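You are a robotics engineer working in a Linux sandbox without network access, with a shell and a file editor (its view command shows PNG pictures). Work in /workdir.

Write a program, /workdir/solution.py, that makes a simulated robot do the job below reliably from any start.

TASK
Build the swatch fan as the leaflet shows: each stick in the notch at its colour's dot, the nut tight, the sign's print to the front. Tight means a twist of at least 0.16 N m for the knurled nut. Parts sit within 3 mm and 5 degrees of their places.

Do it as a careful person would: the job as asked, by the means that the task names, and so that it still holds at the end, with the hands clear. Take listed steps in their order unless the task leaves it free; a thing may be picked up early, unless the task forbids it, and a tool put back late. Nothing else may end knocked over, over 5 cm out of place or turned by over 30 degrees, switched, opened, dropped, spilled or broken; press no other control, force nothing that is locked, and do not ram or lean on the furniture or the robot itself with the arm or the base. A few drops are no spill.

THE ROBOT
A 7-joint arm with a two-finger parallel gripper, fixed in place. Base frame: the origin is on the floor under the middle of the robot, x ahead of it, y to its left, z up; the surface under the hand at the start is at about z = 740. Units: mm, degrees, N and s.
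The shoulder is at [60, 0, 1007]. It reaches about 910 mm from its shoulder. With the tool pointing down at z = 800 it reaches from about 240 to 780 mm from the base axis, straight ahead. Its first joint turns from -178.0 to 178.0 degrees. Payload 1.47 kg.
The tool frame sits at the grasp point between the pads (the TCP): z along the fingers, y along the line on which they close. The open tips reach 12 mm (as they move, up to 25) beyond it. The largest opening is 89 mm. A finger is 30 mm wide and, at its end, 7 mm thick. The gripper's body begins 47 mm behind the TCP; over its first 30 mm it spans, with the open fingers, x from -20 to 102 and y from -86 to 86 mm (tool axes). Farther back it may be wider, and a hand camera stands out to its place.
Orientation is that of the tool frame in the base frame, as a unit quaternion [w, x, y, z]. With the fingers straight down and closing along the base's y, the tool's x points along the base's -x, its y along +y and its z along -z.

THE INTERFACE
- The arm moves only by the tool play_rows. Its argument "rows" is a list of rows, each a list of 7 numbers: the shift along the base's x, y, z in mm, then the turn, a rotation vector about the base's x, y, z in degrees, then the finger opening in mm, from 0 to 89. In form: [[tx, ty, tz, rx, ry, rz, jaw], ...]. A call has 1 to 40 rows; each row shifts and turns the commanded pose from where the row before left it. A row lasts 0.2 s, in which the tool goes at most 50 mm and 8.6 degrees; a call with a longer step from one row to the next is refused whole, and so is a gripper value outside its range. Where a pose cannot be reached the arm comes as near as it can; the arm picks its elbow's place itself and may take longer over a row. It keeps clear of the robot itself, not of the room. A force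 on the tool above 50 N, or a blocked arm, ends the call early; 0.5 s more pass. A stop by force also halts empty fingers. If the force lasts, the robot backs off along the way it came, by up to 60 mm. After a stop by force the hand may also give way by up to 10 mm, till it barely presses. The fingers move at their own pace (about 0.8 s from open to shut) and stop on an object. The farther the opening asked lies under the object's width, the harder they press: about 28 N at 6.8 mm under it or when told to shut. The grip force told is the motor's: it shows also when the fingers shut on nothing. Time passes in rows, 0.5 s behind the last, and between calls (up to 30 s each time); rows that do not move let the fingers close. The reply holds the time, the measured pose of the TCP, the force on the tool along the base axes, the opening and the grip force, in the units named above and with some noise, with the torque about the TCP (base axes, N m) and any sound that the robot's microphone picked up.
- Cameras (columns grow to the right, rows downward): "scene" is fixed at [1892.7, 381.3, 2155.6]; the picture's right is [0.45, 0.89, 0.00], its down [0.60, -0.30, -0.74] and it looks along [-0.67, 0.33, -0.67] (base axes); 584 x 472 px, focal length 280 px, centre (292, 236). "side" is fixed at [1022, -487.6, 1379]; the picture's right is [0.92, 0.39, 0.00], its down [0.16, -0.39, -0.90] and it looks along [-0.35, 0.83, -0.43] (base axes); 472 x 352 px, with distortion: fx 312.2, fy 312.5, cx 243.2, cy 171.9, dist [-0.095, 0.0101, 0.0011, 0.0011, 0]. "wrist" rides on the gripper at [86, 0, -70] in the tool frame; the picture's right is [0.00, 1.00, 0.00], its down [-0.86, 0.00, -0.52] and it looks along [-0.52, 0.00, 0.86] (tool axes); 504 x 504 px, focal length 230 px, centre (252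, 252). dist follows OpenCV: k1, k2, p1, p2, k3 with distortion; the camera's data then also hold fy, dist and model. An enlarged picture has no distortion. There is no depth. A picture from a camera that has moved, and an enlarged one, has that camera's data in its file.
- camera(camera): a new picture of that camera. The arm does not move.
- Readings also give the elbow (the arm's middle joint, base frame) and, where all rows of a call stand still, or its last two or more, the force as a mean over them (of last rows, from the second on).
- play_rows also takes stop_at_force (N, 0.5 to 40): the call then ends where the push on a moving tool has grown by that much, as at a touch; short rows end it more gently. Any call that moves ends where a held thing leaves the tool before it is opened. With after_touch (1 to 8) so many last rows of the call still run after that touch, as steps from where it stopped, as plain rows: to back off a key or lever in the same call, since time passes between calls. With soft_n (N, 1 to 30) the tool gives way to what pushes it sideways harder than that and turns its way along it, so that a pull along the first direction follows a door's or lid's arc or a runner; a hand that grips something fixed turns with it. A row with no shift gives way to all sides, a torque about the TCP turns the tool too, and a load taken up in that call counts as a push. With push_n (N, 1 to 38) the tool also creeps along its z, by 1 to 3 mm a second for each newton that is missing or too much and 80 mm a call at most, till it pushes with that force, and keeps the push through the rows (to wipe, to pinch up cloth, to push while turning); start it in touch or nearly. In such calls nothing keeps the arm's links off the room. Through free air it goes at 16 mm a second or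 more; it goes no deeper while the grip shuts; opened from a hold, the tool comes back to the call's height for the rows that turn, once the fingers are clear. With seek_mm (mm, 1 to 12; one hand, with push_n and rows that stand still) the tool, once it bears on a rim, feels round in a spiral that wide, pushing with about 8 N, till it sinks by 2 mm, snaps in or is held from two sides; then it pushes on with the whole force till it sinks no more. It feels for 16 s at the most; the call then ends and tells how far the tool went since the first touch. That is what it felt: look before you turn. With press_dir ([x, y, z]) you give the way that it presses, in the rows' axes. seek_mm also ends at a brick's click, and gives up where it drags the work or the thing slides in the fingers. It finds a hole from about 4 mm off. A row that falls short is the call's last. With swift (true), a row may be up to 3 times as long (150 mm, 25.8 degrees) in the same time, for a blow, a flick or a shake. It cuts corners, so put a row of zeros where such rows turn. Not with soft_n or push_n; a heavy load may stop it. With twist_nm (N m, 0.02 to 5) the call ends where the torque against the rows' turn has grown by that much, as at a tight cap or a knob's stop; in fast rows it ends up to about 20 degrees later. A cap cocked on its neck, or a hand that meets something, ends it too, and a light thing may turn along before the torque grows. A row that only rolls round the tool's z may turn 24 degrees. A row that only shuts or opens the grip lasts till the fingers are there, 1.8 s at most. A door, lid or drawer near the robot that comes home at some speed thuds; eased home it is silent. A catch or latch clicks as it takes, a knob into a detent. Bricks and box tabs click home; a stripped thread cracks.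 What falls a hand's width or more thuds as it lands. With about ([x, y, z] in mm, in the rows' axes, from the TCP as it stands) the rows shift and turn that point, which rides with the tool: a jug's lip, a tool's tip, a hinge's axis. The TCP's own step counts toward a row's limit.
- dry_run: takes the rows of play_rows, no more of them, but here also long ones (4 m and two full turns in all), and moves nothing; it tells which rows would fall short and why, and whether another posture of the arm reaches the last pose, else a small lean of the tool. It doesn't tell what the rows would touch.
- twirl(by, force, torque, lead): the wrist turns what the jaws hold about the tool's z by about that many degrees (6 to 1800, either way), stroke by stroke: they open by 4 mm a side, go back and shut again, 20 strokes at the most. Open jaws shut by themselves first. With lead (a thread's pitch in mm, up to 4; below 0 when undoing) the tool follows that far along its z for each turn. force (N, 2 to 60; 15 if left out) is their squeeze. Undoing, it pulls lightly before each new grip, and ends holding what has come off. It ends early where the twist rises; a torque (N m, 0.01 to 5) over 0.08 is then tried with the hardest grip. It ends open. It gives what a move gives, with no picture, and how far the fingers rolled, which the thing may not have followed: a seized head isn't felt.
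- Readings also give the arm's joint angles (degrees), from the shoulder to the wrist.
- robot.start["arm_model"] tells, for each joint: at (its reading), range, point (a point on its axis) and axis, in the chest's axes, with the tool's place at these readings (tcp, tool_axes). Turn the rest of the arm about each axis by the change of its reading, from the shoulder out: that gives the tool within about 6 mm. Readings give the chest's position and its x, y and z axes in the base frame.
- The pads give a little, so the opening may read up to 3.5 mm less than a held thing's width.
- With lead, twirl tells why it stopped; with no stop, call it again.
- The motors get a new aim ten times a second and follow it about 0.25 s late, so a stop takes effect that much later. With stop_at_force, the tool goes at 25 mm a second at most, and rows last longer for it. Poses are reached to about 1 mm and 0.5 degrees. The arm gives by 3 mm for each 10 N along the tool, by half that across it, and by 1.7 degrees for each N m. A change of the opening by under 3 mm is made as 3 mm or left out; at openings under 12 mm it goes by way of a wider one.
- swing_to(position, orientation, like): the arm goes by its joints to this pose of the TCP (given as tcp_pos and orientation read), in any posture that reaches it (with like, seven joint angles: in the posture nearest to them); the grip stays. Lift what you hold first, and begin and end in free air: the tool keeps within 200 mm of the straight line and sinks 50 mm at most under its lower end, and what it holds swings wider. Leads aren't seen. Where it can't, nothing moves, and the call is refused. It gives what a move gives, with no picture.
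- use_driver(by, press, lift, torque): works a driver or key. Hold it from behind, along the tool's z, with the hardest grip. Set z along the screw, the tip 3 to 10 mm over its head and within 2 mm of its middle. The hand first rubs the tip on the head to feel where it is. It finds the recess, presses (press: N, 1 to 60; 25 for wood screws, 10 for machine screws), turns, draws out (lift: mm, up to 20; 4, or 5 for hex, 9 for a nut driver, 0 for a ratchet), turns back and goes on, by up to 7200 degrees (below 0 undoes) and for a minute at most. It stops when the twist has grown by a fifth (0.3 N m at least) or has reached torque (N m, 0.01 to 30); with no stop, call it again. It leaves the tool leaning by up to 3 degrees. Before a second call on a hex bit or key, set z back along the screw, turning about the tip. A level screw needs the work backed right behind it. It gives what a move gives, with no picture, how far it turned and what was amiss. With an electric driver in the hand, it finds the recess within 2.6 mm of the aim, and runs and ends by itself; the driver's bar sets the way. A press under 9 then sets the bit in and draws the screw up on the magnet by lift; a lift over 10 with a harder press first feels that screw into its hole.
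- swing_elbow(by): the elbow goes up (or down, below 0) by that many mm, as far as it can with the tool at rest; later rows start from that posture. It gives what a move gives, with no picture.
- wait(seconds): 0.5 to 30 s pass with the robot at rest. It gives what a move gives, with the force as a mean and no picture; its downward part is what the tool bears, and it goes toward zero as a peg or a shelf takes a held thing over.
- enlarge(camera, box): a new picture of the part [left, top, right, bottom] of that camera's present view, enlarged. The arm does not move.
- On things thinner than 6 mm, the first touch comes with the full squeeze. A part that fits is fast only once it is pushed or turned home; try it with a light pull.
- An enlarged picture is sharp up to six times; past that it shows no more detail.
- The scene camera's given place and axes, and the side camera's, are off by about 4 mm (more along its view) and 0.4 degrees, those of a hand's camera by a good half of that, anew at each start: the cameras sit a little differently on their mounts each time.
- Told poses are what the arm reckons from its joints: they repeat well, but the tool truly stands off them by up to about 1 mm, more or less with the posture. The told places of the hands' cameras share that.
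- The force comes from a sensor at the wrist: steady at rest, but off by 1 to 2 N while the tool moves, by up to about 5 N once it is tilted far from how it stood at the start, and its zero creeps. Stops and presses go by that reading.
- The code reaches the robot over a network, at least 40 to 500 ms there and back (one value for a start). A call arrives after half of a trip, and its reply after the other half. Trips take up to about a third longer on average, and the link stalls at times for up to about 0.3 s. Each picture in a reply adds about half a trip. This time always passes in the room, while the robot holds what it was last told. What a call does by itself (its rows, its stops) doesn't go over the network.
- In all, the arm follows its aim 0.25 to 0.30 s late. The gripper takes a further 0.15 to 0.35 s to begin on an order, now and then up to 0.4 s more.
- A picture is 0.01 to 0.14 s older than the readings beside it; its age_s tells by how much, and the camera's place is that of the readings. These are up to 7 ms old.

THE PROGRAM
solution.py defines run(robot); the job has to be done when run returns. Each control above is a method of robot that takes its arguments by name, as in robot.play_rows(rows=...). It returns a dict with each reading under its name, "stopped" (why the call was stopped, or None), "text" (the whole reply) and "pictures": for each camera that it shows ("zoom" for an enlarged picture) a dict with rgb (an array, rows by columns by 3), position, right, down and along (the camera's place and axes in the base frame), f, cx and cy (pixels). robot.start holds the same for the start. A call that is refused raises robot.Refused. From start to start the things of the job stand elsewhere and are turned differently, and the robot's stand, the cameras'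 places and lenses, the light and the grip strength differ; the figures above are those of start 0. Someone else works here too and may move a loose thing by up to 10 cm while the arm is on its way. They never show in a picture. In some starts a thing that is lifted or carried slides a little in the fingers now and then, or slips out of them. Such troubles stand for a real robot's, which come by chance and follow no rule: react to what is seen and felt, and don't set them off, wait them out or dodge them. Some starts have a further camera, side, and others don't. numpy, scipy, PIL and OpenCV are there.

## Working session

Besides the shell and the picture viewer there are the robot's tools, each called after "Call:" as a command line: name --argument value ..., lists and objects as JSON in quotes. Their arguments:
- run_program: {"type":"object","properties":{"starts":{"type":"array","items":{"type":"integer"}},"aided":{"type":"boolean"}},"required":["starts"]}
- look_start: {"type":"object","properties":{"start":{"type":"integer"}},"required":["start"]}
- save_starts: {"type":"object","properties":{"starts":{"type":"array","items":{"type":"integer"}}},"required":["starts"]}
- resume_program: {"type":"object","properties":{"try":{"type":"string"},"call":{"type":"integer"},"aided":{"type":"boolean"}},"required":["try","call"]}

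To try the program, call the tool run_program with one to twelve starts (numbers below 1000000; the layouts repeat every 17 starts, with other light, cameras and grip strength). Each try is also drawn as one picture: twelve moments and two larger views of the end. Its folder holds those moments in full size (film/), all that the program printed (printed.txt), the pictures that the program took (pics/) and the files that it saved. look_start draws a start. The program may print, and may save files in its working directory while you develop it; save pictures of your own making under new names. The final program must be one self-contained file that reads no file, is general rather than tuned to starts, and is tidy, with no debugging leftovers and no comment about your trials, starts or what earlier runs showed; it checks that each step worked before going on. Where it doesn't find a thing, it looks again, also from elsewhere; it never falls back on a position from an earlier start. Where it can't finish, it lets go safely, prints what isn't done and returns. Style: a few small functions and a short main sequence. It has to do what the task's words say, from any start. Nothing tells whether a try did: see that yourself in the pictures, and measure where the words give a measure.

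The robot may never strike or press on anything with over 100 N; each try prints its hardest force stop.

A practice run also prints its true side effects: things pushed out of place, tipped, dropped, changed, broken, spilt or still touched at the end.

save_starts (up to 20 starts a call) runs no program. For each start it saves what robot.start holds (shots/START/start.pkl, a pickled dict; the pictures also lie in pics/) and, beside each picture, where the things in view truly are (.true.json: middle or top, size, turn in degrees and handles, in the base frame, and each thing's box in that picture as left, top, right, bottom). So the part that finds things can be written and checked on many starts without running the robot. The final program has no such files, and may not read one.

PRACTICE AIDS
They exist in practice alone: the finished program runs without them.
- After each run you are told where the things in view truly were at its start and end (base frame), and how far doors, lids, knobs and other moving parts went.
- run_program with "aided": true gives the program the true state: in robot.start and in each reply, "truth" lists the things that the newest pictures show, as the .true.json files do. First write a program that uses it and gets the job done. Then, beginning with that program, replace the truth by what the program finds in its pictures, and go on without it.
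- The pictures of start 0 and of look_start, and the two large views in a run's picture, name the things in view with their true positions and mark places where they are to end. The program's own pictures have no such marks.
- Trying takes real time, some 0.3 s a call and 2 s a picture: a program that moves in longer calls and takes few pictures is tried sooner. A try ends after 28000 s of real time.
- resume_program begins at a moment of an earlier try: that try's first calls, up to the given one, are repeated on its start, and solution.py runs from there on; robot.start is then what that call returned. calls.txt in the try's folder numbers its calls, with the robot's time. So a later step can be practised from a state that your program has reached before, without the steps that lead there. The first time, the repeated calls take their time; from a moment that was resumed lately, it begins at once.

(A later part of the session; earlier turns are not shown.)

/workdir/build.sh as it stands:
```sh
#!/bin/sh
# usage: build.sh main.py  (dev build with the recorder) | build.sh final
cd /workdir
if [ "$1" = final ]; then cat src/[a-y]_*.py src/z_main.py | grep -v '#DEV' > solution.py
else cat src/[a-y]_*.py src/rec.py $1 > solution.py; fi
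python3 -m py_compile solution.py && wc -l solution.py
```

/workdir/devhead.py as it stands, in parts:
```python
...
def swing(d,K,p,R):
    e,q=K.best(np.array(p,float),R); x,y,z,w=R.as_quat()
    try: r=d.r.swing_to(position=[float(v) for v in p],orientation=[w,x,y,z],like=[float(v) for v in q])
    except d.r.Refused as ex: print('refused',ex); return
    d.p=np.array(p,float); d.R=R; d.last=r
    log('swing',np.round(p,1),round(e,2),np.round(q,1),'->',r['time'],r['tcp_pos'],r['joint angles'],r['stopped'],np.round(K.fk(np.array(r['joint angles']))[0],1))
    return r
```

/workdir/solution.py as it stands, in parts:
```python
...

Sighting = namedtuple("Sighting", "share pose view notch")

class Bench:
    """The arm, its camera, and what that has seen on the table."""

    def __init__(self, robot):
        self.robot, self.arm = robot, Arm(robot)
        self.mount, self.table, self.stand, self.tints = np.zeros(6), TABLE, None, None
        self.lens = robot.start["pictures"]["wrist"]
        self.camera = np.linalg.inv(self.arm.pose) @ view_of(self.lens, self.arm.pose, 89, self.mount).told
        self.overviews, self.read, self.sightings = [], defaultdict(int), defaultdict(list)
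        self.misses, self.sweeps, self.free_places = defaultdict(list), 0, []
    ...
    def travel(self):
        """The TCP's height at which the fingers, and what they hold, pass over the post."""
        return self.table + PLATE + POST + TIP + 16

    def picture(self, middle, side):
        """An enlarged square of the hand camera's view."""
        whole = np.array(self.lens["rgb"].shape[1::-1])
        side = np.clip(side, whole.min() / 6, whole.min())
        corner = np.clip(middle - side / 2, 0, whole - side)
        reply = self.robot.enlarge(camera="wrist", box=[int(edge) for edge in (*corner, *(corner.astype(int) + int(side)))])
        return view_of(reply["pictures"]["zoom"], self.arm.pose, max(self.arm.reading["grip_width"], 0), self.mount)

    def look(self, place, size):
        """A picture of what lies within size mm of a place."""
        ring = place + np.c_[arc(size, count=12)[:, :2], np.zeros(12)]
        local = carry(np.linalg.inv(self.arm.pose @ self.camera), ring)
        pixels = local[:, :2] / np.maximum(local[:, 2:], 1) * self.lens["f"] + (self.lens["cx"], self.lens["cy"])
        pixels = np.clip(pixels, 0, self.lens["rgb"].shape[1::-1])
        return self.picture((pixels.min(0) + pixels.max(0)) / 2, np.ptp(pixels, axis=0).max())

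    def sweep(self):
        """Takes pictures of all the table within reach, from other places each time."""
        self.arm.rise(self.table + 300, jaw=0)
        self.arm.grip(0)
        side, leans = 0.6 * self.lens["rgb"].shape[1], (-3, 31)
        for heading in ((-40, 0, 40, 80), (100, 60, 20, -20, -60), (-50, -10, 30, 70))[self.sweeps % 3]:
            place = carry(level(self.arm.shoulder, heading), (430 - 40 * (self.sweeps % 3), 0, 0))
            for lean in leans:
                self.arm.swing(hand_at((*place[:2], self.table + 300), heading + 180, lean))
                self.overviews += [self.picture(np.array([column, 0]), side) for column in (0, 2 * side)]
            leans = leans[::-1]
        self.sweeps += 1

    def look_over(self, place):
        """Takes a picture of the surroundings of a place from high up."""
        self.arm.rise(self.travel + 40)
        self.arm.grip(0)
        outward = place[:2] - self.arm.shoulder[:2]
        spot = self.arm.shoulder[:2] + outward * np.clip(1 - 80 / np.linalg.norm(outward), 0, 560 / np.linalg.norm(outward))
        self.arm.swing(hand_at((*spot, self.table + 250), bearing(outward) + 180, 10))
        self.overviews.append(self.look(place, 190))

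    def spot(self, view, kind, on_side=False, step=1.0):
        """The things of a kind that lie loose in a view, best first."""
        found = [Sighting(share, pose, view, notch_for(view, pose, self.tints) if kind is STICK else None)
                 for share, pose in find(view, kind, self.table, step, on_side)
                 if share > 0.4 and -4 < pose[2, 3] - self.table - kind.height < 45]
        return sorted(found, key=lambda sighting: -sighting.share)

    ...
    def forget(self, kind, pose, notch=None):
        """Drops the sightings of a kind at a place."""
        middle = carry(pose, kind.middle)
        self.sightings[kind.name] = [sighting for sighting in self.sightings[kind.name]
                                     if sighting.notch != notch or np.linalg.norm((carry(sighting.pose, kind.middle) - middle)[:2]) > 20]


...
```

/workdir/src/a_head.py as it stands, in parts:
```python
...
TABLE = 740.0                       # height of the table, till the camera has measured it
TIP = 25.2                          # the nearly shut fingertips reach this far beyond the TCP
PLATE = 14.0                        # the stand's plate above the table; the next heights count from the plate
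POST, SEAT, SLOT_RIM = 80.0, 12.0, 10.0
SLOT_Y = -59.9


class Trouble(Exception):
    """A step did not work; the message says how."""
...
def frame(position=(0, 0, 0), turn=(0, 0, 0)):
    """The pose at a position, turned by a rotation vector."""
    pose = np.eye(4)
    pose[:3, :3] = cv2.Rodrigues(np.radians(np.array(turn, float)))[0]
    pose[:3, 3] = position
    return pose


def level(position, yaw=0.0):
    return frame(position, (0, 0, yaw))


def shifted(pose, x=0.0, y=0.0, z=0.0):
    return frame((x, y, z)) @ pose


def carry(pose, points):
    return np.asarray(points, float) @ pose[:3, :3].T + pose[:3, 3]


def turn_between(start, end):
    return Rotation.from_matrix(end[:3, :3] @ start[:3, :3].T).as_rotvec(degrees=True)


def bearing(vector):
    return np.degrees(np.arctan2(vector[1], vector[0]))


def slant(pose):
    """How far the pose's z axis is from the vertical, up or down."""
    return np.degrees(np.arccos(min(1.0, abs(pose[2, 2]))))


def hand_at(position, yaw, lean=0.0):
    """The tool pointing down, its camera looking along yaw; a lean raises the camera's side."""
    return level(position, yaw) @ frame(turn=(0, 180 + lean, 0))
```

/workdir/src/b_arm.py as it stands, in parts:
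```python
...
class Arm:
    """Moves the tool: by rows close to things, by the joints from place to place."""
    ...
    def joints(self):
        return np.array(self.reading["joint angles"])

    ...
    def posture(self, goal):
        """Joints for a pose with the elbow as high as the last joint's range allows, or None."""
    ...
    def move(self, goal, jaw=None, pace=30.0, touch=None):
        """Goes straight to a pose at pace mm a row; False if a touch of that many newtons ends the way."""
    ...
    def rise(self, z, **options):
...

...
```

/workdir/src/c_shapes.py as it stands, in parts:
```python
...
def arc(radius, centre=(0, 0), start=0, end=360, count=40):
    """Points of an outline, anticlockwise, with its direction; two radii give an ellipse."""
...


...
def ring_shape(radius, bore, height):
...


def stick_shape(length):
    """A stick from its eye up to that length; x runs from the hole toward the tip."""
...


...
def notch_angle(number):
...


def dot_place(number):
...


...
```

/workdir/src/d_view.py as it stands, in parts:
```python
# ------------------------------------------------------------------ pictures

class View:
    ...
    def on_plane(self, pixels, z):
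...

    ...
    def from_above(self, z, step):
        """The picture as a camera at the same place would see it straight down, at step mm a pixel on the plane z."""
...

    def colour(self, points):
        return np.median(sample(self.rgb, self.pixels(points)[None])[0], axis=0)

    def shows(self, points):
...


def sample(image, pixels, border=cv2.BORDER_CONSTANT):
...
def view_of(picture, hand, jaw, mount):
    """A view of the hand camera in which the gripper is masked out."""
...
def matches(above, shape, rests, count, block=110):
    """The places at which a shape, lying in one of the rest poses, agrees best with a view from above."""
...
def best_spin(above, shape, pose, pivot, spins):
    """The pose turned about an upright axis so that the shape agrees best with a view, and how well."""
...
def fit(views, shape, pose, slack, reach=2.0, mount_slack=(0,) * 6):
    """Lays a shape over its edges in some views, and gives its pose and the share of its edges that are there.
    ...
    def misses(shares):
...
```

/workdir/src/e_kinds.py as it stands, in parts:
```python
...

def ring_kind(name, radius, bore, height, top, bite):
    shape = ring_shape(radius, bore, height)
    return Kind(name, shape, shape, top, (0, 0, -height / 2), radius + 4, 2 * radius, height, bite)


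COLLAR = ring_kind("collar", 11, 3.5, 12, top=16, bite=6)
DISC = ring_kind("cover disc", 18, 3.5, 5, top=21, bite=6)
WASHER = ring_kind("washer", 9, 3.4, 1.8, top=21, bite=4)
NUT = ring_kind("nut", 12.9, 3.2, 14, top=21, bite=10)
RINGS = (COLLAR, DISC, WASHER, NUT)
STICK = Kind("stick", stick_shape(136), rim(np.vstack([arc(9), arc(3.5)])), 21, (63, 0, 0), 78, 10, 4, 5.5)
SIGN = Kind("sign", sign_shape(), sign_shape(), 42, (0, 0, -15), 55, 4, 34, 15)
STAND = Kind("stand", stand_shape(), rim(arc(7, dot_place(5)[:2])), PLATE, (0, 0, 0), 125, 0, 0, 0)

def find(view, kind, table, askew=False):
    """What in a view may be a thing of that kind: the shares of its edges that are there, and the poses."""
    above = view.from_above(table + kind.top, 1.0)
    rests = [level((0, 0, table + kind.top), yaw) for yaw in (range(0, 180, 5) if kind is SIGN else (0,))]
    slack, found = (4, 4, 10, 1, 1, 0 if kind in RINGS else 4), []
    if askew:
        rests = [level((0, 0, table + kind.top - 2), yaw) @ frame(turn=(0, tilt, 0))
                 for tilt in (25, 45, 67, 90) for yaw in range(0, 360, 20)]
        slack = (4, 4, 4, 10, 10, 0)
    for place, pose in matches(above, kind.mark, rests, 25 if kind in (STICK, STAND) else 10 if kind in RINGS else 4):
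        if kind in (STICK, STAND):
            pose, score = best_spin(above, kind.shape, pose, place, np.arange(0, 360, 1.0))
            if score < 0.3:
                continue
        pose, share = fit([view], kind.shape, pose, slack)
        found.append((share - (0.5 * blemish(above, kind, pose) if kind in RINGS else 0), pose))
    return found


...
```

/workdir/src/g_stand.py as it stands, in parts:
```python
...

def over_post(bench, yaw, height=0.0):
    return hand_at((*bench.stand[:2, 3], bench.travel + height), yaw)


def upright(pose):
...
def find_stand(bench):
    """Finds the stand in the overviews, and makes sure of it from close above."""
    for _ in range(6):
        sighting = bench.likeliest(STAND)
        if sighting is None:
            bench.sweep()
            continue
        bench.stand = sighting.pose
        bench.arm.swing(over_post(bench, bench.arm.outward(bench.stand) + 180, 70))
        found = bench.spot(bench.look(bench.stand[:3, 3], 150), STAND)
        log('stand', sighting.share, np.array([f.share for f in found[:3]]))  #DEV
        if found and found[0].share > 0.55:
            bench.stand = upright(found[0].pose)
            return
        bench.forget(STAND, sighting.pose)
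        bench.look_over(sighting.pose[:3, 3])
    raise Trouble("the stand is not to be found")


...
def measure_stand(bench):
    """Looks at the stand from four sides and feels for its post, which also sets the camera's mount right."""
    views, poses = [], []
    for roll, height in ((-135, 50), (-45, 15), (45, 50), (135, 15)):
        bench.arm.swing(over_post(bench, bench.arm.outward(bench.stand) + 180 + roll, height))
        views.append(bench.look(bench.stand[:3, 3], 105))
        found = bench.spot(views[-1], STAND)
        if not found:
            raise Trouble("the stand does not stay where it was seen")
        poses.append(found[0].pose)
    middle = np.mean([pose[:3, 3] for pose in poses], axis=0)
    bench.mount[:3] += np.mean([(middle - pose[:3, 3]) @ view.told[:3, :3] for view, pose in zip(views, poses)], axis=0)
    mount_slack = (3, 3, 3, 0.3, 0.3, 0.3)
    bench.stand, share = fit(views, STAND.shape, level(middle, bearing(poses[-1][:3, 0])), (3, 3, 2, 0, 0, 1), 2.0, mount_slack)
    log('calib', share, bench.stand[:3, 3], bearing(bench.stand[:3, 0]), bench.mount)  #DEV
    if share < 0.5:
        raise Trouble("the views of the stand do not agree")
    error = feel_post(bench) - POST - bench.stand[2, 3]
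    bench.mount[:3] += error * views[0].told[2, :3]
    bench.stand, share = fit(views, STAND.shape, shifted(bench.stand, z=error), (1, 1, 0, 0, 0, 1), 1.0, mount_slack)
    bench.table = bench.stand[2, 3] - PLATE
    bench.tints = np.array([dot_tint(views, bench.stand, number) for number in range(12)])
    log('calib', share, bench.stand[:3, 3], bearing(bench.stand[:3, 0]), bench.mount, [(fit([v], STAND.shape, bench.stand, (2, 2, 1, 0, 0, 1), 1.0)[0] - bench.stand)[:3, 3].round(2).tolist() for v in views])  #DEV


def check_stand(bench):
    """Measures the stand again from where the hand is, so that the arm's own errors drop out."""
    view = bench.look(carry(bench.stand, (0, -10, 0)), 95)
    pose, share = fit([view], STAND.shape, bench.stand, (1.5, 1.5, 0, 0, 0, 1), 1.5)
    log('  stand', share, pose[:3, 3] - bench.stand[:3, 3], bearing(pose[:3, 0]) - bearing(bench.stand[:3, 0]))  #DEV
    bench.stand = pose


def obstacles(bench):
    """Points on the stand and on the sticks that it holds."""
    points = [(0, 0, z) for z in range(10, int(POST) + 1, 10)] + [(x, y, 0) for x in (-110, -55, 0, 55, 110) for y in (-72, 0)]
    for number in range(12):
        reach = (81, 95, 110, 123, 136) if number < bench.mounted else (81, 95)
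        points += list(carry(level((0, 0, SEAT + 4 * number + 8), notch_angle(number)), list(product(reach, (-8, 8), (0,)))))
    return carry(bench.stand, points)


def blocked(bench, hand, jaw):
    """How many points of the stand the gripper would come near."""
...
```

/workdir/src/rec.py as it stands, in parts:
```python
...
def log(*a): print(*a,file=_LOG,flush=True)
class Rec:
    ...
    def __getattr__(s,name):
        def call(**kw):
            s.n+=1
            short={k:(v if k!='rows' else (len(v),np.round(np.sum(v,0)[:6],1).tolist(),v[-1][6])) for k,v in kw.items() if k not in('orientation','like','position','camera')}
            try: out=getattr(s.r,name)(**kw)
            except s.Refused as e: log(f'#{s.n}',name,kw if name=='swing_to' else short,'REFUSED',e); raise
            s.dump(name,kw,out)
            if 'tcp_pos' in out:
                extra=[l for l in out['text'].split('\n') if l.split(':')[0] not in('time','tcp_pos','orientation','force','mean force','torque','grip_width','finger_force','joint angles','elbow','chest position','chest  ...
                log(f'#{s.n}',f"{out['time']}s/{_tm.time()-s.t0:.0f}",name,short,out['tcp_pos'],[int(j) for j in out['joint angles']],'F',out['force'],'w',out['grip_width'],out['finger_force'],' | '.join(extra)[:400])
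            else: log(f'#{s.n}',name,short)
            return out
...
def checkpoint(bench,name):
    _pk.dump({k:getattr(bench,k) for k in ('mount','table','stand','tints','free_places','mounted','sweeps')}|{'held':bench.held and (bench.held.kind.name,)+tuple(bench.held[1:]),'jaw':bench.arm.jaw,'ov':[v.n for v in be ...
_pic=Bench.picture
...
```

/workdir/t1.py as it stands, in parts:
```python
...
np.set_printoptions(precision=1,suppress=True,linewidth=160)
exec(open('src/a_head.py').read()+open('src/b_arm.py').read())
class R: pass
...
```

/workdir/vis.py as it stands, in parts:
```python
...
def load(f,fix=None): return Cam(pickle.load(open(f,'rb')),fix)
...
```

```bash
cd /workdir; cp -r src src_old1; python3 - <<'EOF'
import re
p='src/e_kinds.py'; s=open(p).read()
s=s.replace('''def ring_kind(name, radius, bore, height, top, bite):
    shape = ring_shape(radius, bore, height)
''','''def ring_kind(name, radius, bore, height, top, bite, boss=0):
    shape = ring_shape(radius, bore, height - boss)
''').replace('top=21, bite=10)','top=21, bite=10, boss=4)')
s=s.replace('RINGS = (COLLAR, DISC, WASHER, NUT)','RINGS, ROLLERS = (COLLAR, DISC, WASHER, NUT), (COLLAR, NUT)')
s=s[:s.index('def find(')]+'''ASKEW_SLACK = (4, 4, 4, 10, 10, 0)


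def find(view, kind, table, askew=False):
    """What in a view may be a thing of that kind: the shares of its edges that are there, and the poses."""
    above = view.from_above(table + kind.top, 1.0)
    rests = [level((0, 0, table + kind.top), yaw) for yaw in (range(0, 180, 5) if kind is SIGN else (0,))]
    slack, found = (4, 4, 10, 1, 1, 0 if kind in RINGS else 4), []
    if askew:
        rests = [level((0, 0, table + 13), yaw) @ frame(turn=(0, tilt, 0)) for tilt in (25, 45, 67, 90) for yaw in range(0, 360, 20)]
    for place, pose in matches(above, kind.mark, rests, 25 if kind in (STICK, STAND) else 10 if kind in RINGS else 4):
        if kind in (STICK, STAND):
            pose, score = best_spin(above, kind.shape, pose, place, np.arange(0, 360, 1.0))
            if score < 0.3:
                continue
        pose, share = fit([view], kind.shape, pose, ASKEW_SLACK if askew else slack)
        if askew:
            share *= grey_with_bore(view, kind, pose)
        elif kind in RINGS:
            share -= 0.5 * above.busy(circle_on(pose, kind.width / 4 + 1.7))
        found.append((share, pose))
    return found


def circle_on(pose, radius):
    return carry(pose, np.c_[arc(radius)[:, :2], np.zeros(40)])


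def grey_with_bore(view, kind, pose):
    face, bore = view.colour(circle_on(pose, kind.width / 4 + 1.7)), view.colour(circle_on(pose, 1.2))
    return np.ptp(face) < 0.25 * face.mean() and bore.mean() < 0.7 * face.mean()


def tint(view, pose, spots, white):
    """The colour at some spots of a thing, glare left out, as logarithms of its share of the white at others."""
    return np.log((view.colour(carry(pose, spots), 30) + 10) / (view.colour(carry(pose, white)) + 10))


def dot_tint(views, stand, number):
    dot = dot_place(number)
    spots, white = dot + list(product((-3, 0, 3), (-3, 0, 3), (0,))), np.outer((0.8, 0.82, 0.84), dot)
    seen = [tint(view, stand, spots, white) for view in views if view.shows(carry(stand, spots))]
    if not seen:
        raise Trouble("a dot of the stand is hidden")
    return np.median(seen, axis=0)


def notch_for(view, stick, tints):
    """The number of the dot that has a stick's colour, or None where that is not to be seen."""
    paint = list(product(range(62, 98, 3), (-1.5, 1.5), (0,))) + list(product(range(108, 131, 3), (-3, 0, 3), (2,)))
    white = list(product(range(6, 22, 2), (-2, 2), (0,)))
    if not view.shows(carry(stick, paint + white)):
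        return None
    gaps = tints - tint(view, stick, paint, white)
    return int(np.linalg.norm(gaps - 0.7 * gaps.mean(1, keepdims=True), axis=1).argmin())


'''
open(p,'w').write(s)
p='src/d_view.py'; s=open(p).read()
s=s.replace('''    def colour(self, points):
        return np.median(sample(self.rgb, self.pixels(points)[None])[0], axis=0)
''','''    def colour(self, points, percent=50):
        return np.percentile(sample(self.rgb, self.pixels(points)[None])[0], percent, axis=0)

    def busy(self, points):
        """The share of some points that lie on edges."""
        return np.linalg.norm(sample(self.lines, self.pixels(points)[None]), axis=2).mean()
''')
open(p,'w').write(s)
p='src/a_head.py'; s=open(p).read()
s=s.replace('''def slant(pose):''','''def apart(one, other):
    """The level distance between two points."""
    return np.linalg.norm(one[:2] - other[:2])


def slant(pose):''')
s=s.replace('SLOT_Y = -59.9\n','''SLOT_Y = -59.9
COLOURS = "white beige yellow orange red pink purple blue teal green brown black".split()
TWIST = 0.25                        # N m on the nut; 0.16 counts as tight
''')
open(p,'w').write(s)
EOF
cat > src/f_bench.py <<'EOF'
# ------------------------------------------------------------------ looking

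Sighting = namedtuple("Sighting", "share pose view notch")


class Bench:
    """The arm, its camera, and what that has seen on the table."""

    def __init__(self, robot):
        self.robot, self.arm = robot, Arm(robot)
        self.mount, self.table, self.stand, self.tints = np.zeros(6), TABLE, None, None
        self.lens = robot.start["pictures"]["wrist"]
        self.camera = np.linalg.inv(self.arm.pose) @ view_of(self.lens, self.arm.pose, 89, self.mount).told
        self.views, self.read, self.sightings, self.sweeps = [], defaultdict(int), defaultdict(list), 0
        self.misses, self.emptied = defaultdict(list), []       # places, each with the number of views taken till then
        self.held, self.last_place, self.shunned, self.free_places, self.fanned = None, None, [], [], 0

    @property
    def travel(self):
        """The TCP's height at which the fingers, and what they hold, pass over the post."""
        return self.table + PLATE + POST + TIP + 16

    def picture(self, middle, side):
        """An enlarged square of the hand camera's view."""
        whole = np.array(self.lens["rgb"].shape[1::-1])
        side = np.clip(side, whole.min() / 6, whole.min())
        corner = np.clip(middle - side / 2, 0, whole - side)
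        reply = self.robot.enlarge(camera="wrist", box=[int(edge) for edge in (*corner, *(corner.astype(int) + int(side)))])
        return view_of(reply["pictures"]["zoom"], self.arm.pose, max(self.arm.reading["grip_width"], 0), self.mount)

    def look(self, place, size):
        """A picture of what lies within size mm of a place."""
        local = carry(np.linalg.inv(self.arm.pose @ self.camera), circle_on(frame(place), size))
        pixels = local[:, :2] / np.maximum(local[:, 2:], 1) * self.lens["f"] + (self.lens["cx"], self.lens["cy"])
        pixels = np.clip(pixels, 0, self.lens["rgb"].shape[1::-1])
        return self.picture((pixels.min(0) + pixels.max(0)) / 2, np.ptp(pixels, axis=0).max())

    def rise_to_look(self, height):
        self.arm.rise(self.table + height)
        if not self.held:
            self.arm.grip(0)

    def sweep(self):
        """Takes pictures of all the table within reach, from other places each time."""
        self.rise_to_look(300)
        side, leans = 0.6 * self.lens["rgb"].shape[1], (-3, 31)
        for heading in ((-40, 0, 40, 80), (100, 60, 20, -20, -60), (-50, -10, 30, 70))[self.sweeps % 3]:
            place = carry(level(self.arm.shoulder, heading), (430 - 40 * (self.sweeps % 3), 0, 0))
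            for lean in leans:
                self.arm.swing(hand_at((*place[:2], self.table + 300), heading + 180, lean))
                self.views += [self.picture(np.array([column, 0]), side) for column in (0, 2 * side)]
            leans = leans[::-1]
        self.sweeps += 1

    def look_over(self, place):
        """Takes a picture of the surroundings of a place from high up."""
        self.rise_to_look(175)
        heading, reach = bearing(place - self.arm.shoulder), np.clip(apart(place, self.arm.shoulder) - 80, 220, 560)
        spot = carry(level(self.arm.shoulder, heading), (reach, 0, 0))
        self.arm.swing(hand_at((*spot[:2], self.table + 250), heading + 180, 10))
        self.views.append(self.look((*place[:2], self.table + 15), 190))

    def spot(self, view, kind, askew=False):
        """The things of a kind that lie loose in a view, best first."""
        found = [Sighting(share, pose, view, notch_for(view, pose, self.tints) if kind is STICK else None)
                 for share, pose in find(view, kind, self.table, askew) if share > 0.4 and self.lies_loose(view, kind, pose)]
        return sorted(found, key=lambda sighting: -sighting.share)

    def lies_loose(self, view, kind, pose):
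        if kind is STAND:
            return True
        on_stack = view.on_plane(view.pixels(pose[:3, 3]), self.stand[2, 3] + SEAT + 4 * self.fanned)
        return -8 < pose[2, 3] - self.table - kind.height < 32 and apart(on_stack, self.stand[:3, 3]) > 8

    def worth(self, kind, sighting):
        """A sighting's share, less where closer looks have found nothing, and none if such news came later."""
        missed, emptied = ([count for place, count in notes if apart(place, sighting.pose[:3, 3]) < 15]
                           for notes in (self.misses[kind.name, sighting.notch], self.emptied))
        if max(missed + emptied, default=0) > self.views.index(sighting.view):
            return 0
        return sighting.share - 0.15 * len(missed) - 0.03 * askew(sighting.pose)

    def likeliest(self, kind, notch=None):
        """The best sighting of a thing in the views so far, or None."""
        for tipped in (False, True)[:1 + (kind in ROLLERS)]:
            for view in self.views[self.read[kind.name, tipped]:]:
                self.sightings[kind.name] += self.spot(view, kind, tipped)
            self.read[kind.name, tipped] = len(self.views)
            options = [(self.worth(kind, sighting), sighting) for sighting in self.sightings[kind.name] if sighting.notch == notch]
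            worth, best = max(options, key=lambda option: option[0], default=(0, None))
            if worth > 0.7:
                break
        return best if worth > 0.45 else None

    def note_miss(self, kind, sighting):
        self.misses[kind.name, sighting.notch].append((sighting.pose[:3, 3], len(self.views)))


EOF
python3 - <<'EOF'
p='/workdir/src/a_head.py'; s=open(p).read()
s=s.replace('''def hand_at(''','''def askew(pose):
    return slant(pose) > 7


def hand_at(''')
open(p,'w').write(s)
p='/workdir/src/e_kinds.py'; s=open(p).read()
s=s.replace('askew=False','tipped=False').replace('if askew','if tipped').replace('ASKEW_SLACK','TIPPED_SLACK')
open(p,'w').write(s)
p='/workdir/src/f_bench.py'; s=open(p).read()
s=s.replace('askew=False','tipped=False').replace('self.table, askew)','self.table, tipped)')
open(p,'w').write(s)
p='/workdir/src/g_stand.py'; s=open(p).read()
s=s.replace('''        bench.forget(STAND, sighting.pose)
''','''        bench.note_miss(STAND, sighting)
''')
s=s.replace('''        bench.stand = sighting.pose
        bench.arm.swing(over_post(bench, bench.arm.outward(bench.stand) + 180, 70))
        found = bench.spot(bench.look(bench.stand[:3, 3], 150), STAND)
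''','''        bench.arm.swing(over_post(bench, sighting.pose, 0, 70))
        found = bench.spot(bench.look(sighting.pose[:3, 3], 150), STAND)
''')
s=s.replace('''def over_post(bench, yaw, height=0.0):
    return hand_at((*bench.stand[:2, 3], bench.travel + height), yaw)
''','''def over_post(bench, stand, roll, height):
    return hand_at((*stand[:2, 3], bench.travel + height), bench.arm.outward(stand) + 180 + roll)
''')
s=s.replace('over_post(bench, bench.arm.outward(bench.stand) + 180 + roll, height)','over_post(bench, bench.stand, roll, height)')
s=s.replace('''found[0].share > 0.55:
            bench.stand = upright(found[0].pose)
            return
''','''found[0].share > 0.55 - 0.015 * bench.fanned:
            return upright(found[0].pose)
''')
s=s.replace('''    views, poses = [], []
''','''    bench.stand, views, poses = find_stand(bench), [], []
''')
s=s.replace('bench.mounted','bench.fanned')
a=s.index('def check_stand'); b=s.index('def obstacles')
s=s[:a]+'''def check_stand(bench, middle):
    """Measures the stand again from where the hand is, so that the arm's own errors drop out; False if it had moved."""
    pose, share = fit([bench.look(carry(bench.stand, middle), 95)], STAND.shape, bench.stand, (1.5, 1.5, 0, 0, 0, 1), 1.5)
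    log('  stand', round(share, 2), pose[:3, 3] - bench.stand[:3, 3], round(bearing(pose[:3, 0]) - bearing(bench.stand[:3, 0]), 2))  #DEV
    if share > 0.45 - 0.017 * bench.fanned:
        bench.stand = pose
        return True
    bench.emptied.append((bench.stand[:3, 3], len(bench.views)))
    bench.look_over(bench.stand[:3, 3])
    found = find_stand(bench)
    bench.stand = shifted(found, z=bench.stand[2, 3] - found[2, 3])
    return False


'''+s[b:]
open(p,'w').write(s)
EOF
cat > src/h_take.py <<'EOF'
# ------------------------------------------------------------------ taking things

Held = namedtuple("Held", "kind grip source plain")     # grip: its pose in the tool frame; plain: fit to be mounted


def opening(kind):
    return kind.width + 12


def hover(bench, hand, extra=0.0):
    """The pose back along the fingers from which the hand may travel."""
    return hand @ frame((0, 0, (bench.travel + extra - hand[2, 3]) / hand[2, 2]))


def grasp_for(bench, kind, sighting):
    """The best pose of the hand that takes a thing, and whether it can be mounted from there."""
    pose, tipped = sighting.pose, kind in ROLLERS and askew(sighting.pose)
    heading, outward = bearing(-pose[:3, 2] if tipped else pose[:3, 0]), bench.arm.outward(pose)
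    place = carry(pose, kind.middle) - (0, 0, 4) if tipped else carry(pose, (52 if kind is STICK else 0, 0, -kind.bite))
    place[2] = max(place[2], bench.table + 0.3)
    turns = range(0, 360, 15) if kind in RINGS and not tipped else (0,) if tipped and slant(pose) < 80 else (0, 180)
    sides = np.arange(2, 17, 2) + kind.width / 2
    fingertips = list(product(range(-14, 15, 2), np.r_[sides, -sides], (TIP,)))
    above, far, options = sighting.view.from_above(place[2], 1.0), apart(place, bench.arm.shoulder) > 520, []
    for turn, lean in product(turns, (0, 12, 24, 34)):
        hand = hand_at(place + (0, 0, 3 * np.sin(np.radians(lean))), heading + turn, lean) @ frame((0, 0, -TIP))
        roll = (heading + turn - outward) % 360 - 180
        plain = kind is SIGN or not (lean or tipped or (kind is STICK and turn))
        cost = lean / 8 + (not plain) + abs(roll) / 900 + 0.5 * far * (not lean) * max(0, np.cos(np.radians(roll)))
        cost += 0.3 * blocked(bench, hand, opening(kind)) + 3 * (len(turns) > 2) * above.busy(carry(hand, fingertips))
        cost += sum(abs(hand[:3, 1] @ other[:3, 1]) ** 4 for other in bench.shunned)
        options.append((cost, hand, plain))
    for _, hand, plain in sorted(options, key=lambda option: option[0]):
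        if all(bench.arm.posture(pose) is not None for pose in (hand, hover(bench, hand))):
            return hand, plain
    return None, False


def quarter_turn(arm):
    """Rolls the hand by a quarter turn, toward the middle of the wrist's range."""
    arm.swing(arm.pose @ frame(turn=(0, 0, -90 if arm.joints[6] > 0 else 90)))


def print_forward(bench, sign):
    """Looks at one face of the sign, and gives its pose so turned that the print looks along -y."""
    quarter_turn(bench.arm)
    view = bench.look(carry(sign, SIGN.middle), 50)
    side = np.sign(carry(np.linalg.inv(sign), view.pose[:3, 3])[1])
    face = carry(sign, list(product(range(-36, 37), (2 * side,), range(-20, -5))))
    ink = np.mean(sample(view.rgb, view.pixels(face)[None])[0].sum(1) < 0.6 * view.colour(face, 80).sum())
    log('  ink', side, ink, view.busy(face))  #DEV
    return sign if (ink > 0.08) == (side < 0) else sign @ level((0, 0, 0), 180)


def sight(bench, kind, notch, middle):
    """A close look for a thing; a ring that does not plainly lie flat is looked at from a second side."""
    views = [bench.look(middle, kind.size + 16)]
    found = [close for close in bench.spot(views[0], kind) if close.notch == notch]
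    if kind in ROLLERS and not (found and found[0].share > 0.78):
        quarter_turn(bench.arm)
        views.append(bench.look(middle, kind.size + 16))
        guesses = [guess.pose for view in views for tipped in (False, True) for guess in bench.spot(view, kind, tipped)]
        fits = [fit(views, kind.shape, guess, TIPPED_SLACK) for guess in guesses]
        found = [Sighting(share, pose, views[0], None) for pose, share in sorted(fits, key=lambda result: -result[1])]
    log('sight', kind.name, notch, middle, [(round(f.share, 2), f.pose[:3, 3], round(bearing(f.pose[:3, 0]), 1), round(slant(f.pose))) for f in found[:2]])  #DEV
    if not found or found[0].share < 0.55:
        bench.views += views
        return None
    return found[0]._replace(pose=print_forward(bench, found[0].pose)) if kind is SIGN else found[0]


def locate(bench, kind, notch):
    """Goes above a thing and sights it from close by; where it is not, it looks around and then all over."""
    last_sweep = bench.sweeps + 2
    for _ in range(9):
        sighting = bench.likeliest(kind, notch)
        if sighting is None:
            if bench.sweeps == last_sweep:
                break
            bench.sweep()
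            continue
        middle, (hand, _) = carry(sighting.pose, kind.middle), grasp_for(bench, kind, sighting)
        log('guess', round(sighting.share, 2), sighting.pose[:3, 3], round(slant(sighting.pose)), hand is not None)  #DEV
        if hand is not None:
            bench.arm.swing(hover(bench, hand))
            bench.arm.grip(opening(kind))
            close = sight(bench, kind, notch, middle)
            if close:
                return close
        bench.note_miss(kind, sighting)
        if hand is not None:
            bench.look_over(middle)
    raise Trouble("it is not to be found within reach")


def holding(bench, kind):
    return max(kind.width - 4, 0.7) < bench.arm.reading["grip_width"] < kind.width + 1.5


def reach_down(bench, kind, hand):
    """Lowers the open fingers round a thing; False if a touch leaves them too high for a grip."""
    arm = bench.arm
    if np.linalg.norm(turn_between(arm.pose, hand)) > 12:
        arm.swing(hover(bench, hand))
    for goal, pace, touch in ((shifted(hand, z=kind.bite + 14), 5, 5), (hand, 1.6, 3), (hand, 1.0, 4)):
        if np.linalg.norm(goal[:3, 3] - arm.pose[:3, 3]) > 1.5 and not arm.move(goal, pace=pace, touch=touch):
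            if arm.reading["force"][2] > 1:
                arm.move(shifted(arm.pose, z=1.2))
                break
    return arm.pose[2, 3] - hand[2, 3] < kind.bite - min(kind.height / 2, 3)


def take(bench, kind, notch):
    """Finds a thing, grips it and lifts it."""
    arm, sighting = bench.arm, locate(bench, kind, notch)
    pose, (hand, plain) = sighting.pose, grasp_for(bench, kind, sighting)
    bench.last_place = pose[:3, 3]
    bench.emptied.append((pose[:3, 3], len(bench.views)))
    if hand is None:
        raise Trouble("it lies out of reach")
    if not reach_down(bench, kind, hand):
        bench.shunned.append(hand)
        raise Trouble("something is in the fingers' way")
    arm.grip(max(kind.width - 8, 0))
    if not holding(bench, kind):
        arm.grip(opening(kind))
        raise Trouble("the fingers missed it")
    if kind in RINGS and not askew(pose):
        pose = level(pose[:3, 3], bearing(hand[:3, 1]) - 90)
    grip = np.linalg.inv(arm.pose) @ pose
    grip[1, 3] = 0
    bench.held = Held(kind, grip, pose, plain)
    if arm.move(shifted(arm.pose, z=16), pace=4):
        arm.move(hover(bench, arm.pose, max(kind.height - kind.bite, 0) + 40 * (not plain)))
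    if not holding(bench, kind):
        raise Trouble("it slipped from the fingers")


def let_go(bench, hand):
    """Lowers what the hand holds till it reaches a pose or touches, and opens the fingers."""
    arm, kind = bench.arm, bench.held.kind
    arm.swing(shifted(hand, z=bench.travel + 40 - hand[2, 3]))
    if arm.move(shifted(hand, z=16), pace=5, touch=5):
        arm.move(hand, pace=1.6, touch=3)
    arm.grip(kind.width + 8)
    bench.last_place, bench.held = carry(arm.pose @ bench.held.grip, kind.middle), None
    arm.move(shifted(arm.pose, z=20), pace=5)
    arm.rise(bench.travel)


def resting_hands(bench):
    """Poses of the hand that would set down what it holds, the best first; a ring on its side is tipped onto its face."""
    arm, (kind, grip, source, _) = bench.arm, bench.held
    if kind is SIGN:
        return [source @ np.linalg.inv(grip)]
    if kind is STICK:
        places = sorted(bench.free_places, key=lambda place: apart(place[:3, 3], source[:3, 3]))
        places += [bench.stand @ level((97 * side, -33, 4), 90 + 90 * side) for side in (-1, 1)]
        hands = [place @ np.linalg.inv(grip) for place in places
                 if arm.posture(hand_at(carry(place, (60, 0, 20)), bearing(place[:3, 0]))) is not None]
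    else:
        lean, hands = np.clip((np.degrees(np.arctan2(grip[0, 2], -grip[2, 2])) + 60) % 180 - 60, 0, 55), []
        for turn, x in product((0, 45, -45, 90, -90), (-76, 76)):
            spot = carry(bench.stand, (x, -36, kind.height / 2 - 2))
            hand = hand_at((0, 0, 0), bearing(spot - arm.shoulder) + 180 + turn, lean)
            hands.append(shifted(hand, *(spot - carry(hand @ grip, kind.middle))))
    return sorted(hands, key=lambda hand: blocked(bench, shifted(hand, z=6), opening(kind)))


def set_aside(bench):
    """Puts what the hand holds where it can be taken plainly."""
    for hand in resting_hands(bench):
        if all(bench.arm.posture(pose) is not None for pose in (hand, shifted(hand, z=bench.travel + 40 - hand[2, 3]))):
            return let_go(bench, hand)
    raise Trouble("there is no place to set it down")


def fetch(bench, kind, notch=None):
    """Takes a thing so that it can be mounted."""
    for _ in range(4):
        if not bench.held:
            take(bench, kind, notch)
        if bench.held.plain:
            return
        set_aside(bench)
        bench.look_over(bench.last_place)
    raise Trouble("it does not come to lie handily")


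def measure_held(bench):
    """Sees how the thing sits in the fingers now."""
    arm, (kind, grip, _, _) = bench.arm, bench.held
    if not holding(bench, kind):
        raise Trouble("it slipped from the fingers")
    expected, shape = arm.pose @ grip, stick_shape(34) if kind is STICK else kind.shape
    if kind is SIGN:
        view, slack = bench.look(carry(expected, (-30 * np.sign(grip[0, 0]) * -1, 0, -8)), 32), (1.5, 0.7, 1.5, 0.5, 1, 0.5)
    else:
        view = bench.look(carry(expected, (6 if kind is STICK else 0, 0, 0)), kind.width / 2 + 16)
        slack = (2, 1, 2, 0, 2, 0.7 if kind is STICK else 0)
    starts = [expected] + [pose for _, pose in matches(view.from_above(expected[2, 3], 0.3), shape, [expected], 2) if kind is not SIGN]
    pose, share = max((fit([view], shape, start, slack, 1.0) for start in starts), key=lambda result: result[1])
    change = np.linalg.inv(expected) @ pose  #DEV
    log('  held', round(share, 2), change[:3, 3], turn_between(np.eye(4), change))  #DEV
    if share < (0.2 if kind is SIGN else 0.4):
        raise Trouble("it cannot be made out in the fingers")
    bench.held = bench.held._replace(grip=np.linalg.inv(arm.pose) @ pose)


EOF
cat > src/i_mount.py <<'EOF'
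# ------------------------------------------------------------------ building

Part = namedtuple("Part", "name kind bottom notch")     # bottom: the height of its underside over the plate
STICKS = [Part(f"the {colour} stick", STICK, SEAT + 4 * notch, notch) for notch, colour in enumerate(COLOURS)]
PARTS = [Part("the collar", COLLAR, 0, None), *STICKS, Part("the cover disc", DISC, 60, None),
         Part("the washer", WASHER, 65, None), Part("the nut", NUT, 67, None), Part("the sign", SIGN, 0, None)]


def seat_of(bench, part, bottom):
    """The pose of a part over its place, with its underside that high; a ring is turned as suits the wrist."""
    top = bottom + part.kind.height
    if part.kind is SIGN:
        return bench.stand @ frame((0, SLOT_Y, top))
    if part.kind is STICK:
        return bench.stand @ level((0, 0, top), notch_angle(part.notch))
    outward = bench.arm.outward(bench.stand) - bearing(bench.stand[:3, 0])
    return bench.stand @ level((0, 0, top), next(yaw for yaw in (90, 130, 50, 170, 10) if abs((yaw - outward) % 360 - 180) < 130))


def hand_for(bench, part, bottom):
    return seat_of(bench, part, bottom) @ np.linalg.inv(bench.held.grip)


def seated(bench, part):
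    """Whether the camera sees a part in its place."""
    arm, kind, seat = bench.arm, part.kind, seat_of(bench, part, part.bottom)
    above = hand_at((*carry(seat, (52 if kind is STICK else 0, 0, 0))[:2], bench.travel), bearing(seat[:3, 0]))
    if apart(arm.pose[:3, 3], above[:3, 3]) > 15:
        arm.swing(above)
    view = bench.look(carry(seat, kind.middle), kind.size + 10)
    pose, share = fit([view], kind.shape, seat, (1, 1, 2, 1, 1, 0 if kind in RINGS else 2), 1.5)
    off = np.linalg.inv(seat) @ pose  #DEV
    log('  seated', round(share, 2), off[:3, 3], turn_between(np.eye(4), off), kind is STICK and notch_for(view, pose, bench.tints))  #DEV
    return share > 0.45 and np.linalg.norm((pose - seat)[:3, 3]) < 2.5 and np.linalg.norm(turn_between(seat, pose)) < 4


def onto_post(bench, part, depth):
    """Brings the hole of what the hand holds over the post, and that far down it."""
    arm = bench.arm
    for _ in range(4):
        if apart(arm.pose[:3, 3], hand_for(bench, part, POST)[:3, 3]) > 3 or arm.pose[2, 3] > bench.travel + 30:
            arm.swing(hand_for(bench, part, POST + 16))
        measure_held(bench)
        if not check_stand(bench, (0, -10, 0)):
            continue
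        if arm.move(hand_for(bench, part, POST + 8), pace=4) and arm.move(hand_for(bench, part, POST + 3), pace=2.5):
            arm.move(hand_for(bench, part, POST - depth), pace=1, touch=2.5)
        reached = arm.pose[2, 3] - hand_for(bench, part, POST)[2, 3]
        log('  entry', round(reached, 1), arm.pose[:3, 3] - hand_for(bench, part, POST - depth)[:3, 3], arm.reading['force'])  #DEV
        if reached < -3.5:
            return
        arm.move(shifted(arm.pose, z=16 - reached), pace=5)
    raise Trouble("its hole does not find the post")


def release(bench):
    arm = bench.arm
    arm.grip(bench.held.kind.width + 7)
    bench.last_place, bench.held = (arm.pose @ bench.held.grip)[:3, 3], None
    arm.move(shifted(arm.pose, z=8), pace=4)
    arm.rise(bench.travel)


def thread(bench, part):
    """Slides a part down the post to its place."""
    arm, kind = bench.arm, part.kind
    fetch(bench, kind, part.notch)
    source = bench.held.source
    onto_post(bench, part, 6)
    end = hand_for(bench, part, part.bottom + max(kind.bite - kind.height, 0) + 0.7)
    if arm.pose[2, 3] > end[2, 3] + 9:
        arm.move(shifted(end, z=8), pace=5, touch=6)
    arm.move(end, pace=1.6, touch=3)
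    log('  down', arm.pose[:3, 3] - end[:3, 3], arm.reading['force'])  #DEV
    if holding(bench, kind) and arm.pose[2, 3] > end[2, 3] + 4.5:
        raise Trouble("it does not go down to its place")
    release(bench)
    if kind is STICK and apart(source[:3, 3], bench.stand[:3, 3]) > 125 and source[2, 3] > bench.table + 15:
        bench.free_places = [place for place in bench.free_places if apart(place[:3, 3], source[:3, 3]) > 15] + [upright(source)]


def screw_on(bench, part):
    """Sets the nut on the post, and turns it down till it is tight."""
    arm = bench.arm
    fetch(bench, NUT)
    onto_post(bench, part, 10)
    nut = arm.pose @ bench.held.grip
    arm.grip(opening(NUT))
    bench.held = None
    arm.move(hand_at((*bench.stand[:2, 3], nut[2, 3] - NUT.bite + TIP), bearing(nut[:3, 0])), pace=2)
    for _ in range(5):
        arm.reading = bench.robot.twirl(by=1800, force=15, torque=TWIST, lead=1.0)
        if arm.reading["stopped"]:
            break
    stop = arm.reading["stopped"]
    arm.grip(opening(NUT))
    arm.rise(bench.travel + 10)
    if "torque asked for" not in str(stop):
        raise Trouble(f"it did not come tight ({stop})")


def into_slot(bench, part):
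    """Stands the sign in its slot."""
    arm = bench.arm
    fetch(bench, SIGN)
    arm.swing(hand_for(bench, part, POST + 16))
    for _ in range(4):
        arm.move(shifted(hand_for(bench, part, SLOT_RIM + 22), *(-14 * bench.stand[:3, 1])), pace=5, touch=5)
        measure_held(bench)
        if not check_stand(bench, (0, -40, 0)):
            arm.swing(hand_for(bench, part, POST + 16))
            continue
        arm.move(hand_for(bench, part, SLOT_RIM + 9), pace=4, touch=5)
        arm.move(hand_for(bench, part, SLOT_RIM + 3), pace=2.5, touch=5)
        arm.move(hand_for(bench, part, -1), pace=1, touch=3)
        reached = arm.pose[2, 3] - hand_for(bench, part, 0)[2, 3]
        log('  slot', round(reached, 1), arm.pose[:3, 3] - hand_for(bench, part, 0)[:3, 3], arm.reading['force'], arm.reading['torque'])  #DEV
        if reached < 3:
            snap(bench)  #DEV
            return release(bench)
        arm.move(shifted(arm.pose, z=8), pace=4)
    raise Trouble("it does not find the slot")


def build_in(bench, part):
    """Puts one part in its place, and makes sure that it is there."""
    {"nut": screw_on, "sign": into_slot}.get(part.kind.name, thread)(bench, part)
    if not seated(bench, part):
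        raise Trouble("it is not seen in its place")


EOF
python3 - <<'EOF'
p='/workdir/src/rec.py'; s=open(p).read()
s=s.replace("'mounted'","'fanned'").replace("overviews","views").replace("'free_places',","'free_places','emptied',")
s+='''def snap(bench):
    if 'side' in bench.robot.start['pictures']:
        p=bench.robot.start['pictures']['side']; d=bench.arm.pose[:3,3]-p['position']; z=d@p['along']; u=d@p['right']/z*p['f']+p['cx']; v=d@p['down']/z*p['f']+p['cy']
        try: bench.robot.enlarge(camera='side',box=[int(u-45),int(v-45),int(u+45),int(v+45)])
        except Exception as e: log(e)
'''
open(p,'w').write(s)
EOF
cat > mains/sign.py <<'EOF'
def run(robot):
    robot=Rec(robot); bench=Bench(robot)
    measure_stand(bench); checkpoint(bench,'stand')
    for part in (PARTS[-1],PARTS[0]):
        log('==',part.name)
        try: build_in(bench,part)
        except Trouble as t: log('TROUBLE',t); print(t); break
        if part.kind is SIGN: print_forward(bench,seat_of(bench,part,0))
EOF
./build.sh mains/sign.py; python3 - <<'EOF'
import pickle,glob
for s in range(17):
    st=pickle.load(open(f'/workdir/shots/{s}/start.pkl','rb')); print(s,'side' in st['pictures'],end='; ')
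EOF
```

```text
1134 solution.py
0 True; 1 True; 2 True; 3 True; 4 True; 5 True; 6 True; 7 True; 8 True; 9 True; 10 True; 11 True; 12 True; 13 True; 14 True; 15 True; 16 True; 
```

```bash
cd /workdir; cat > mains/sign.py <<'EOF'
def run(robot):
    robot=Rec(robot); bench=Bench(robot)
    measure_stand(bench); checkpoint(bench,'stand')
    for part in (PARTS[0],PARTS[-1]):
        log('==',part.name)
        try: build_in(bench,part)
        except Trouble as t: log('TROUBLE',t); print(t); break
        checkpoint(bench,part.name)
        if part.kind is SIGN: print_forward(bench,seat_of(bench,part,0))
EOF
sed -i 's/(-30 \* np.sign(grip\[0, 0\]) \* -1, 0, -8)/(30 * np.sign(grip[0, 0]), 0, -8)/' src/h_take.py; ./build.sh mains/sign.py; python3 -m pyflakes solution.py
```

```text
1135 solution.py
python3.13: No module named pyflakes
```

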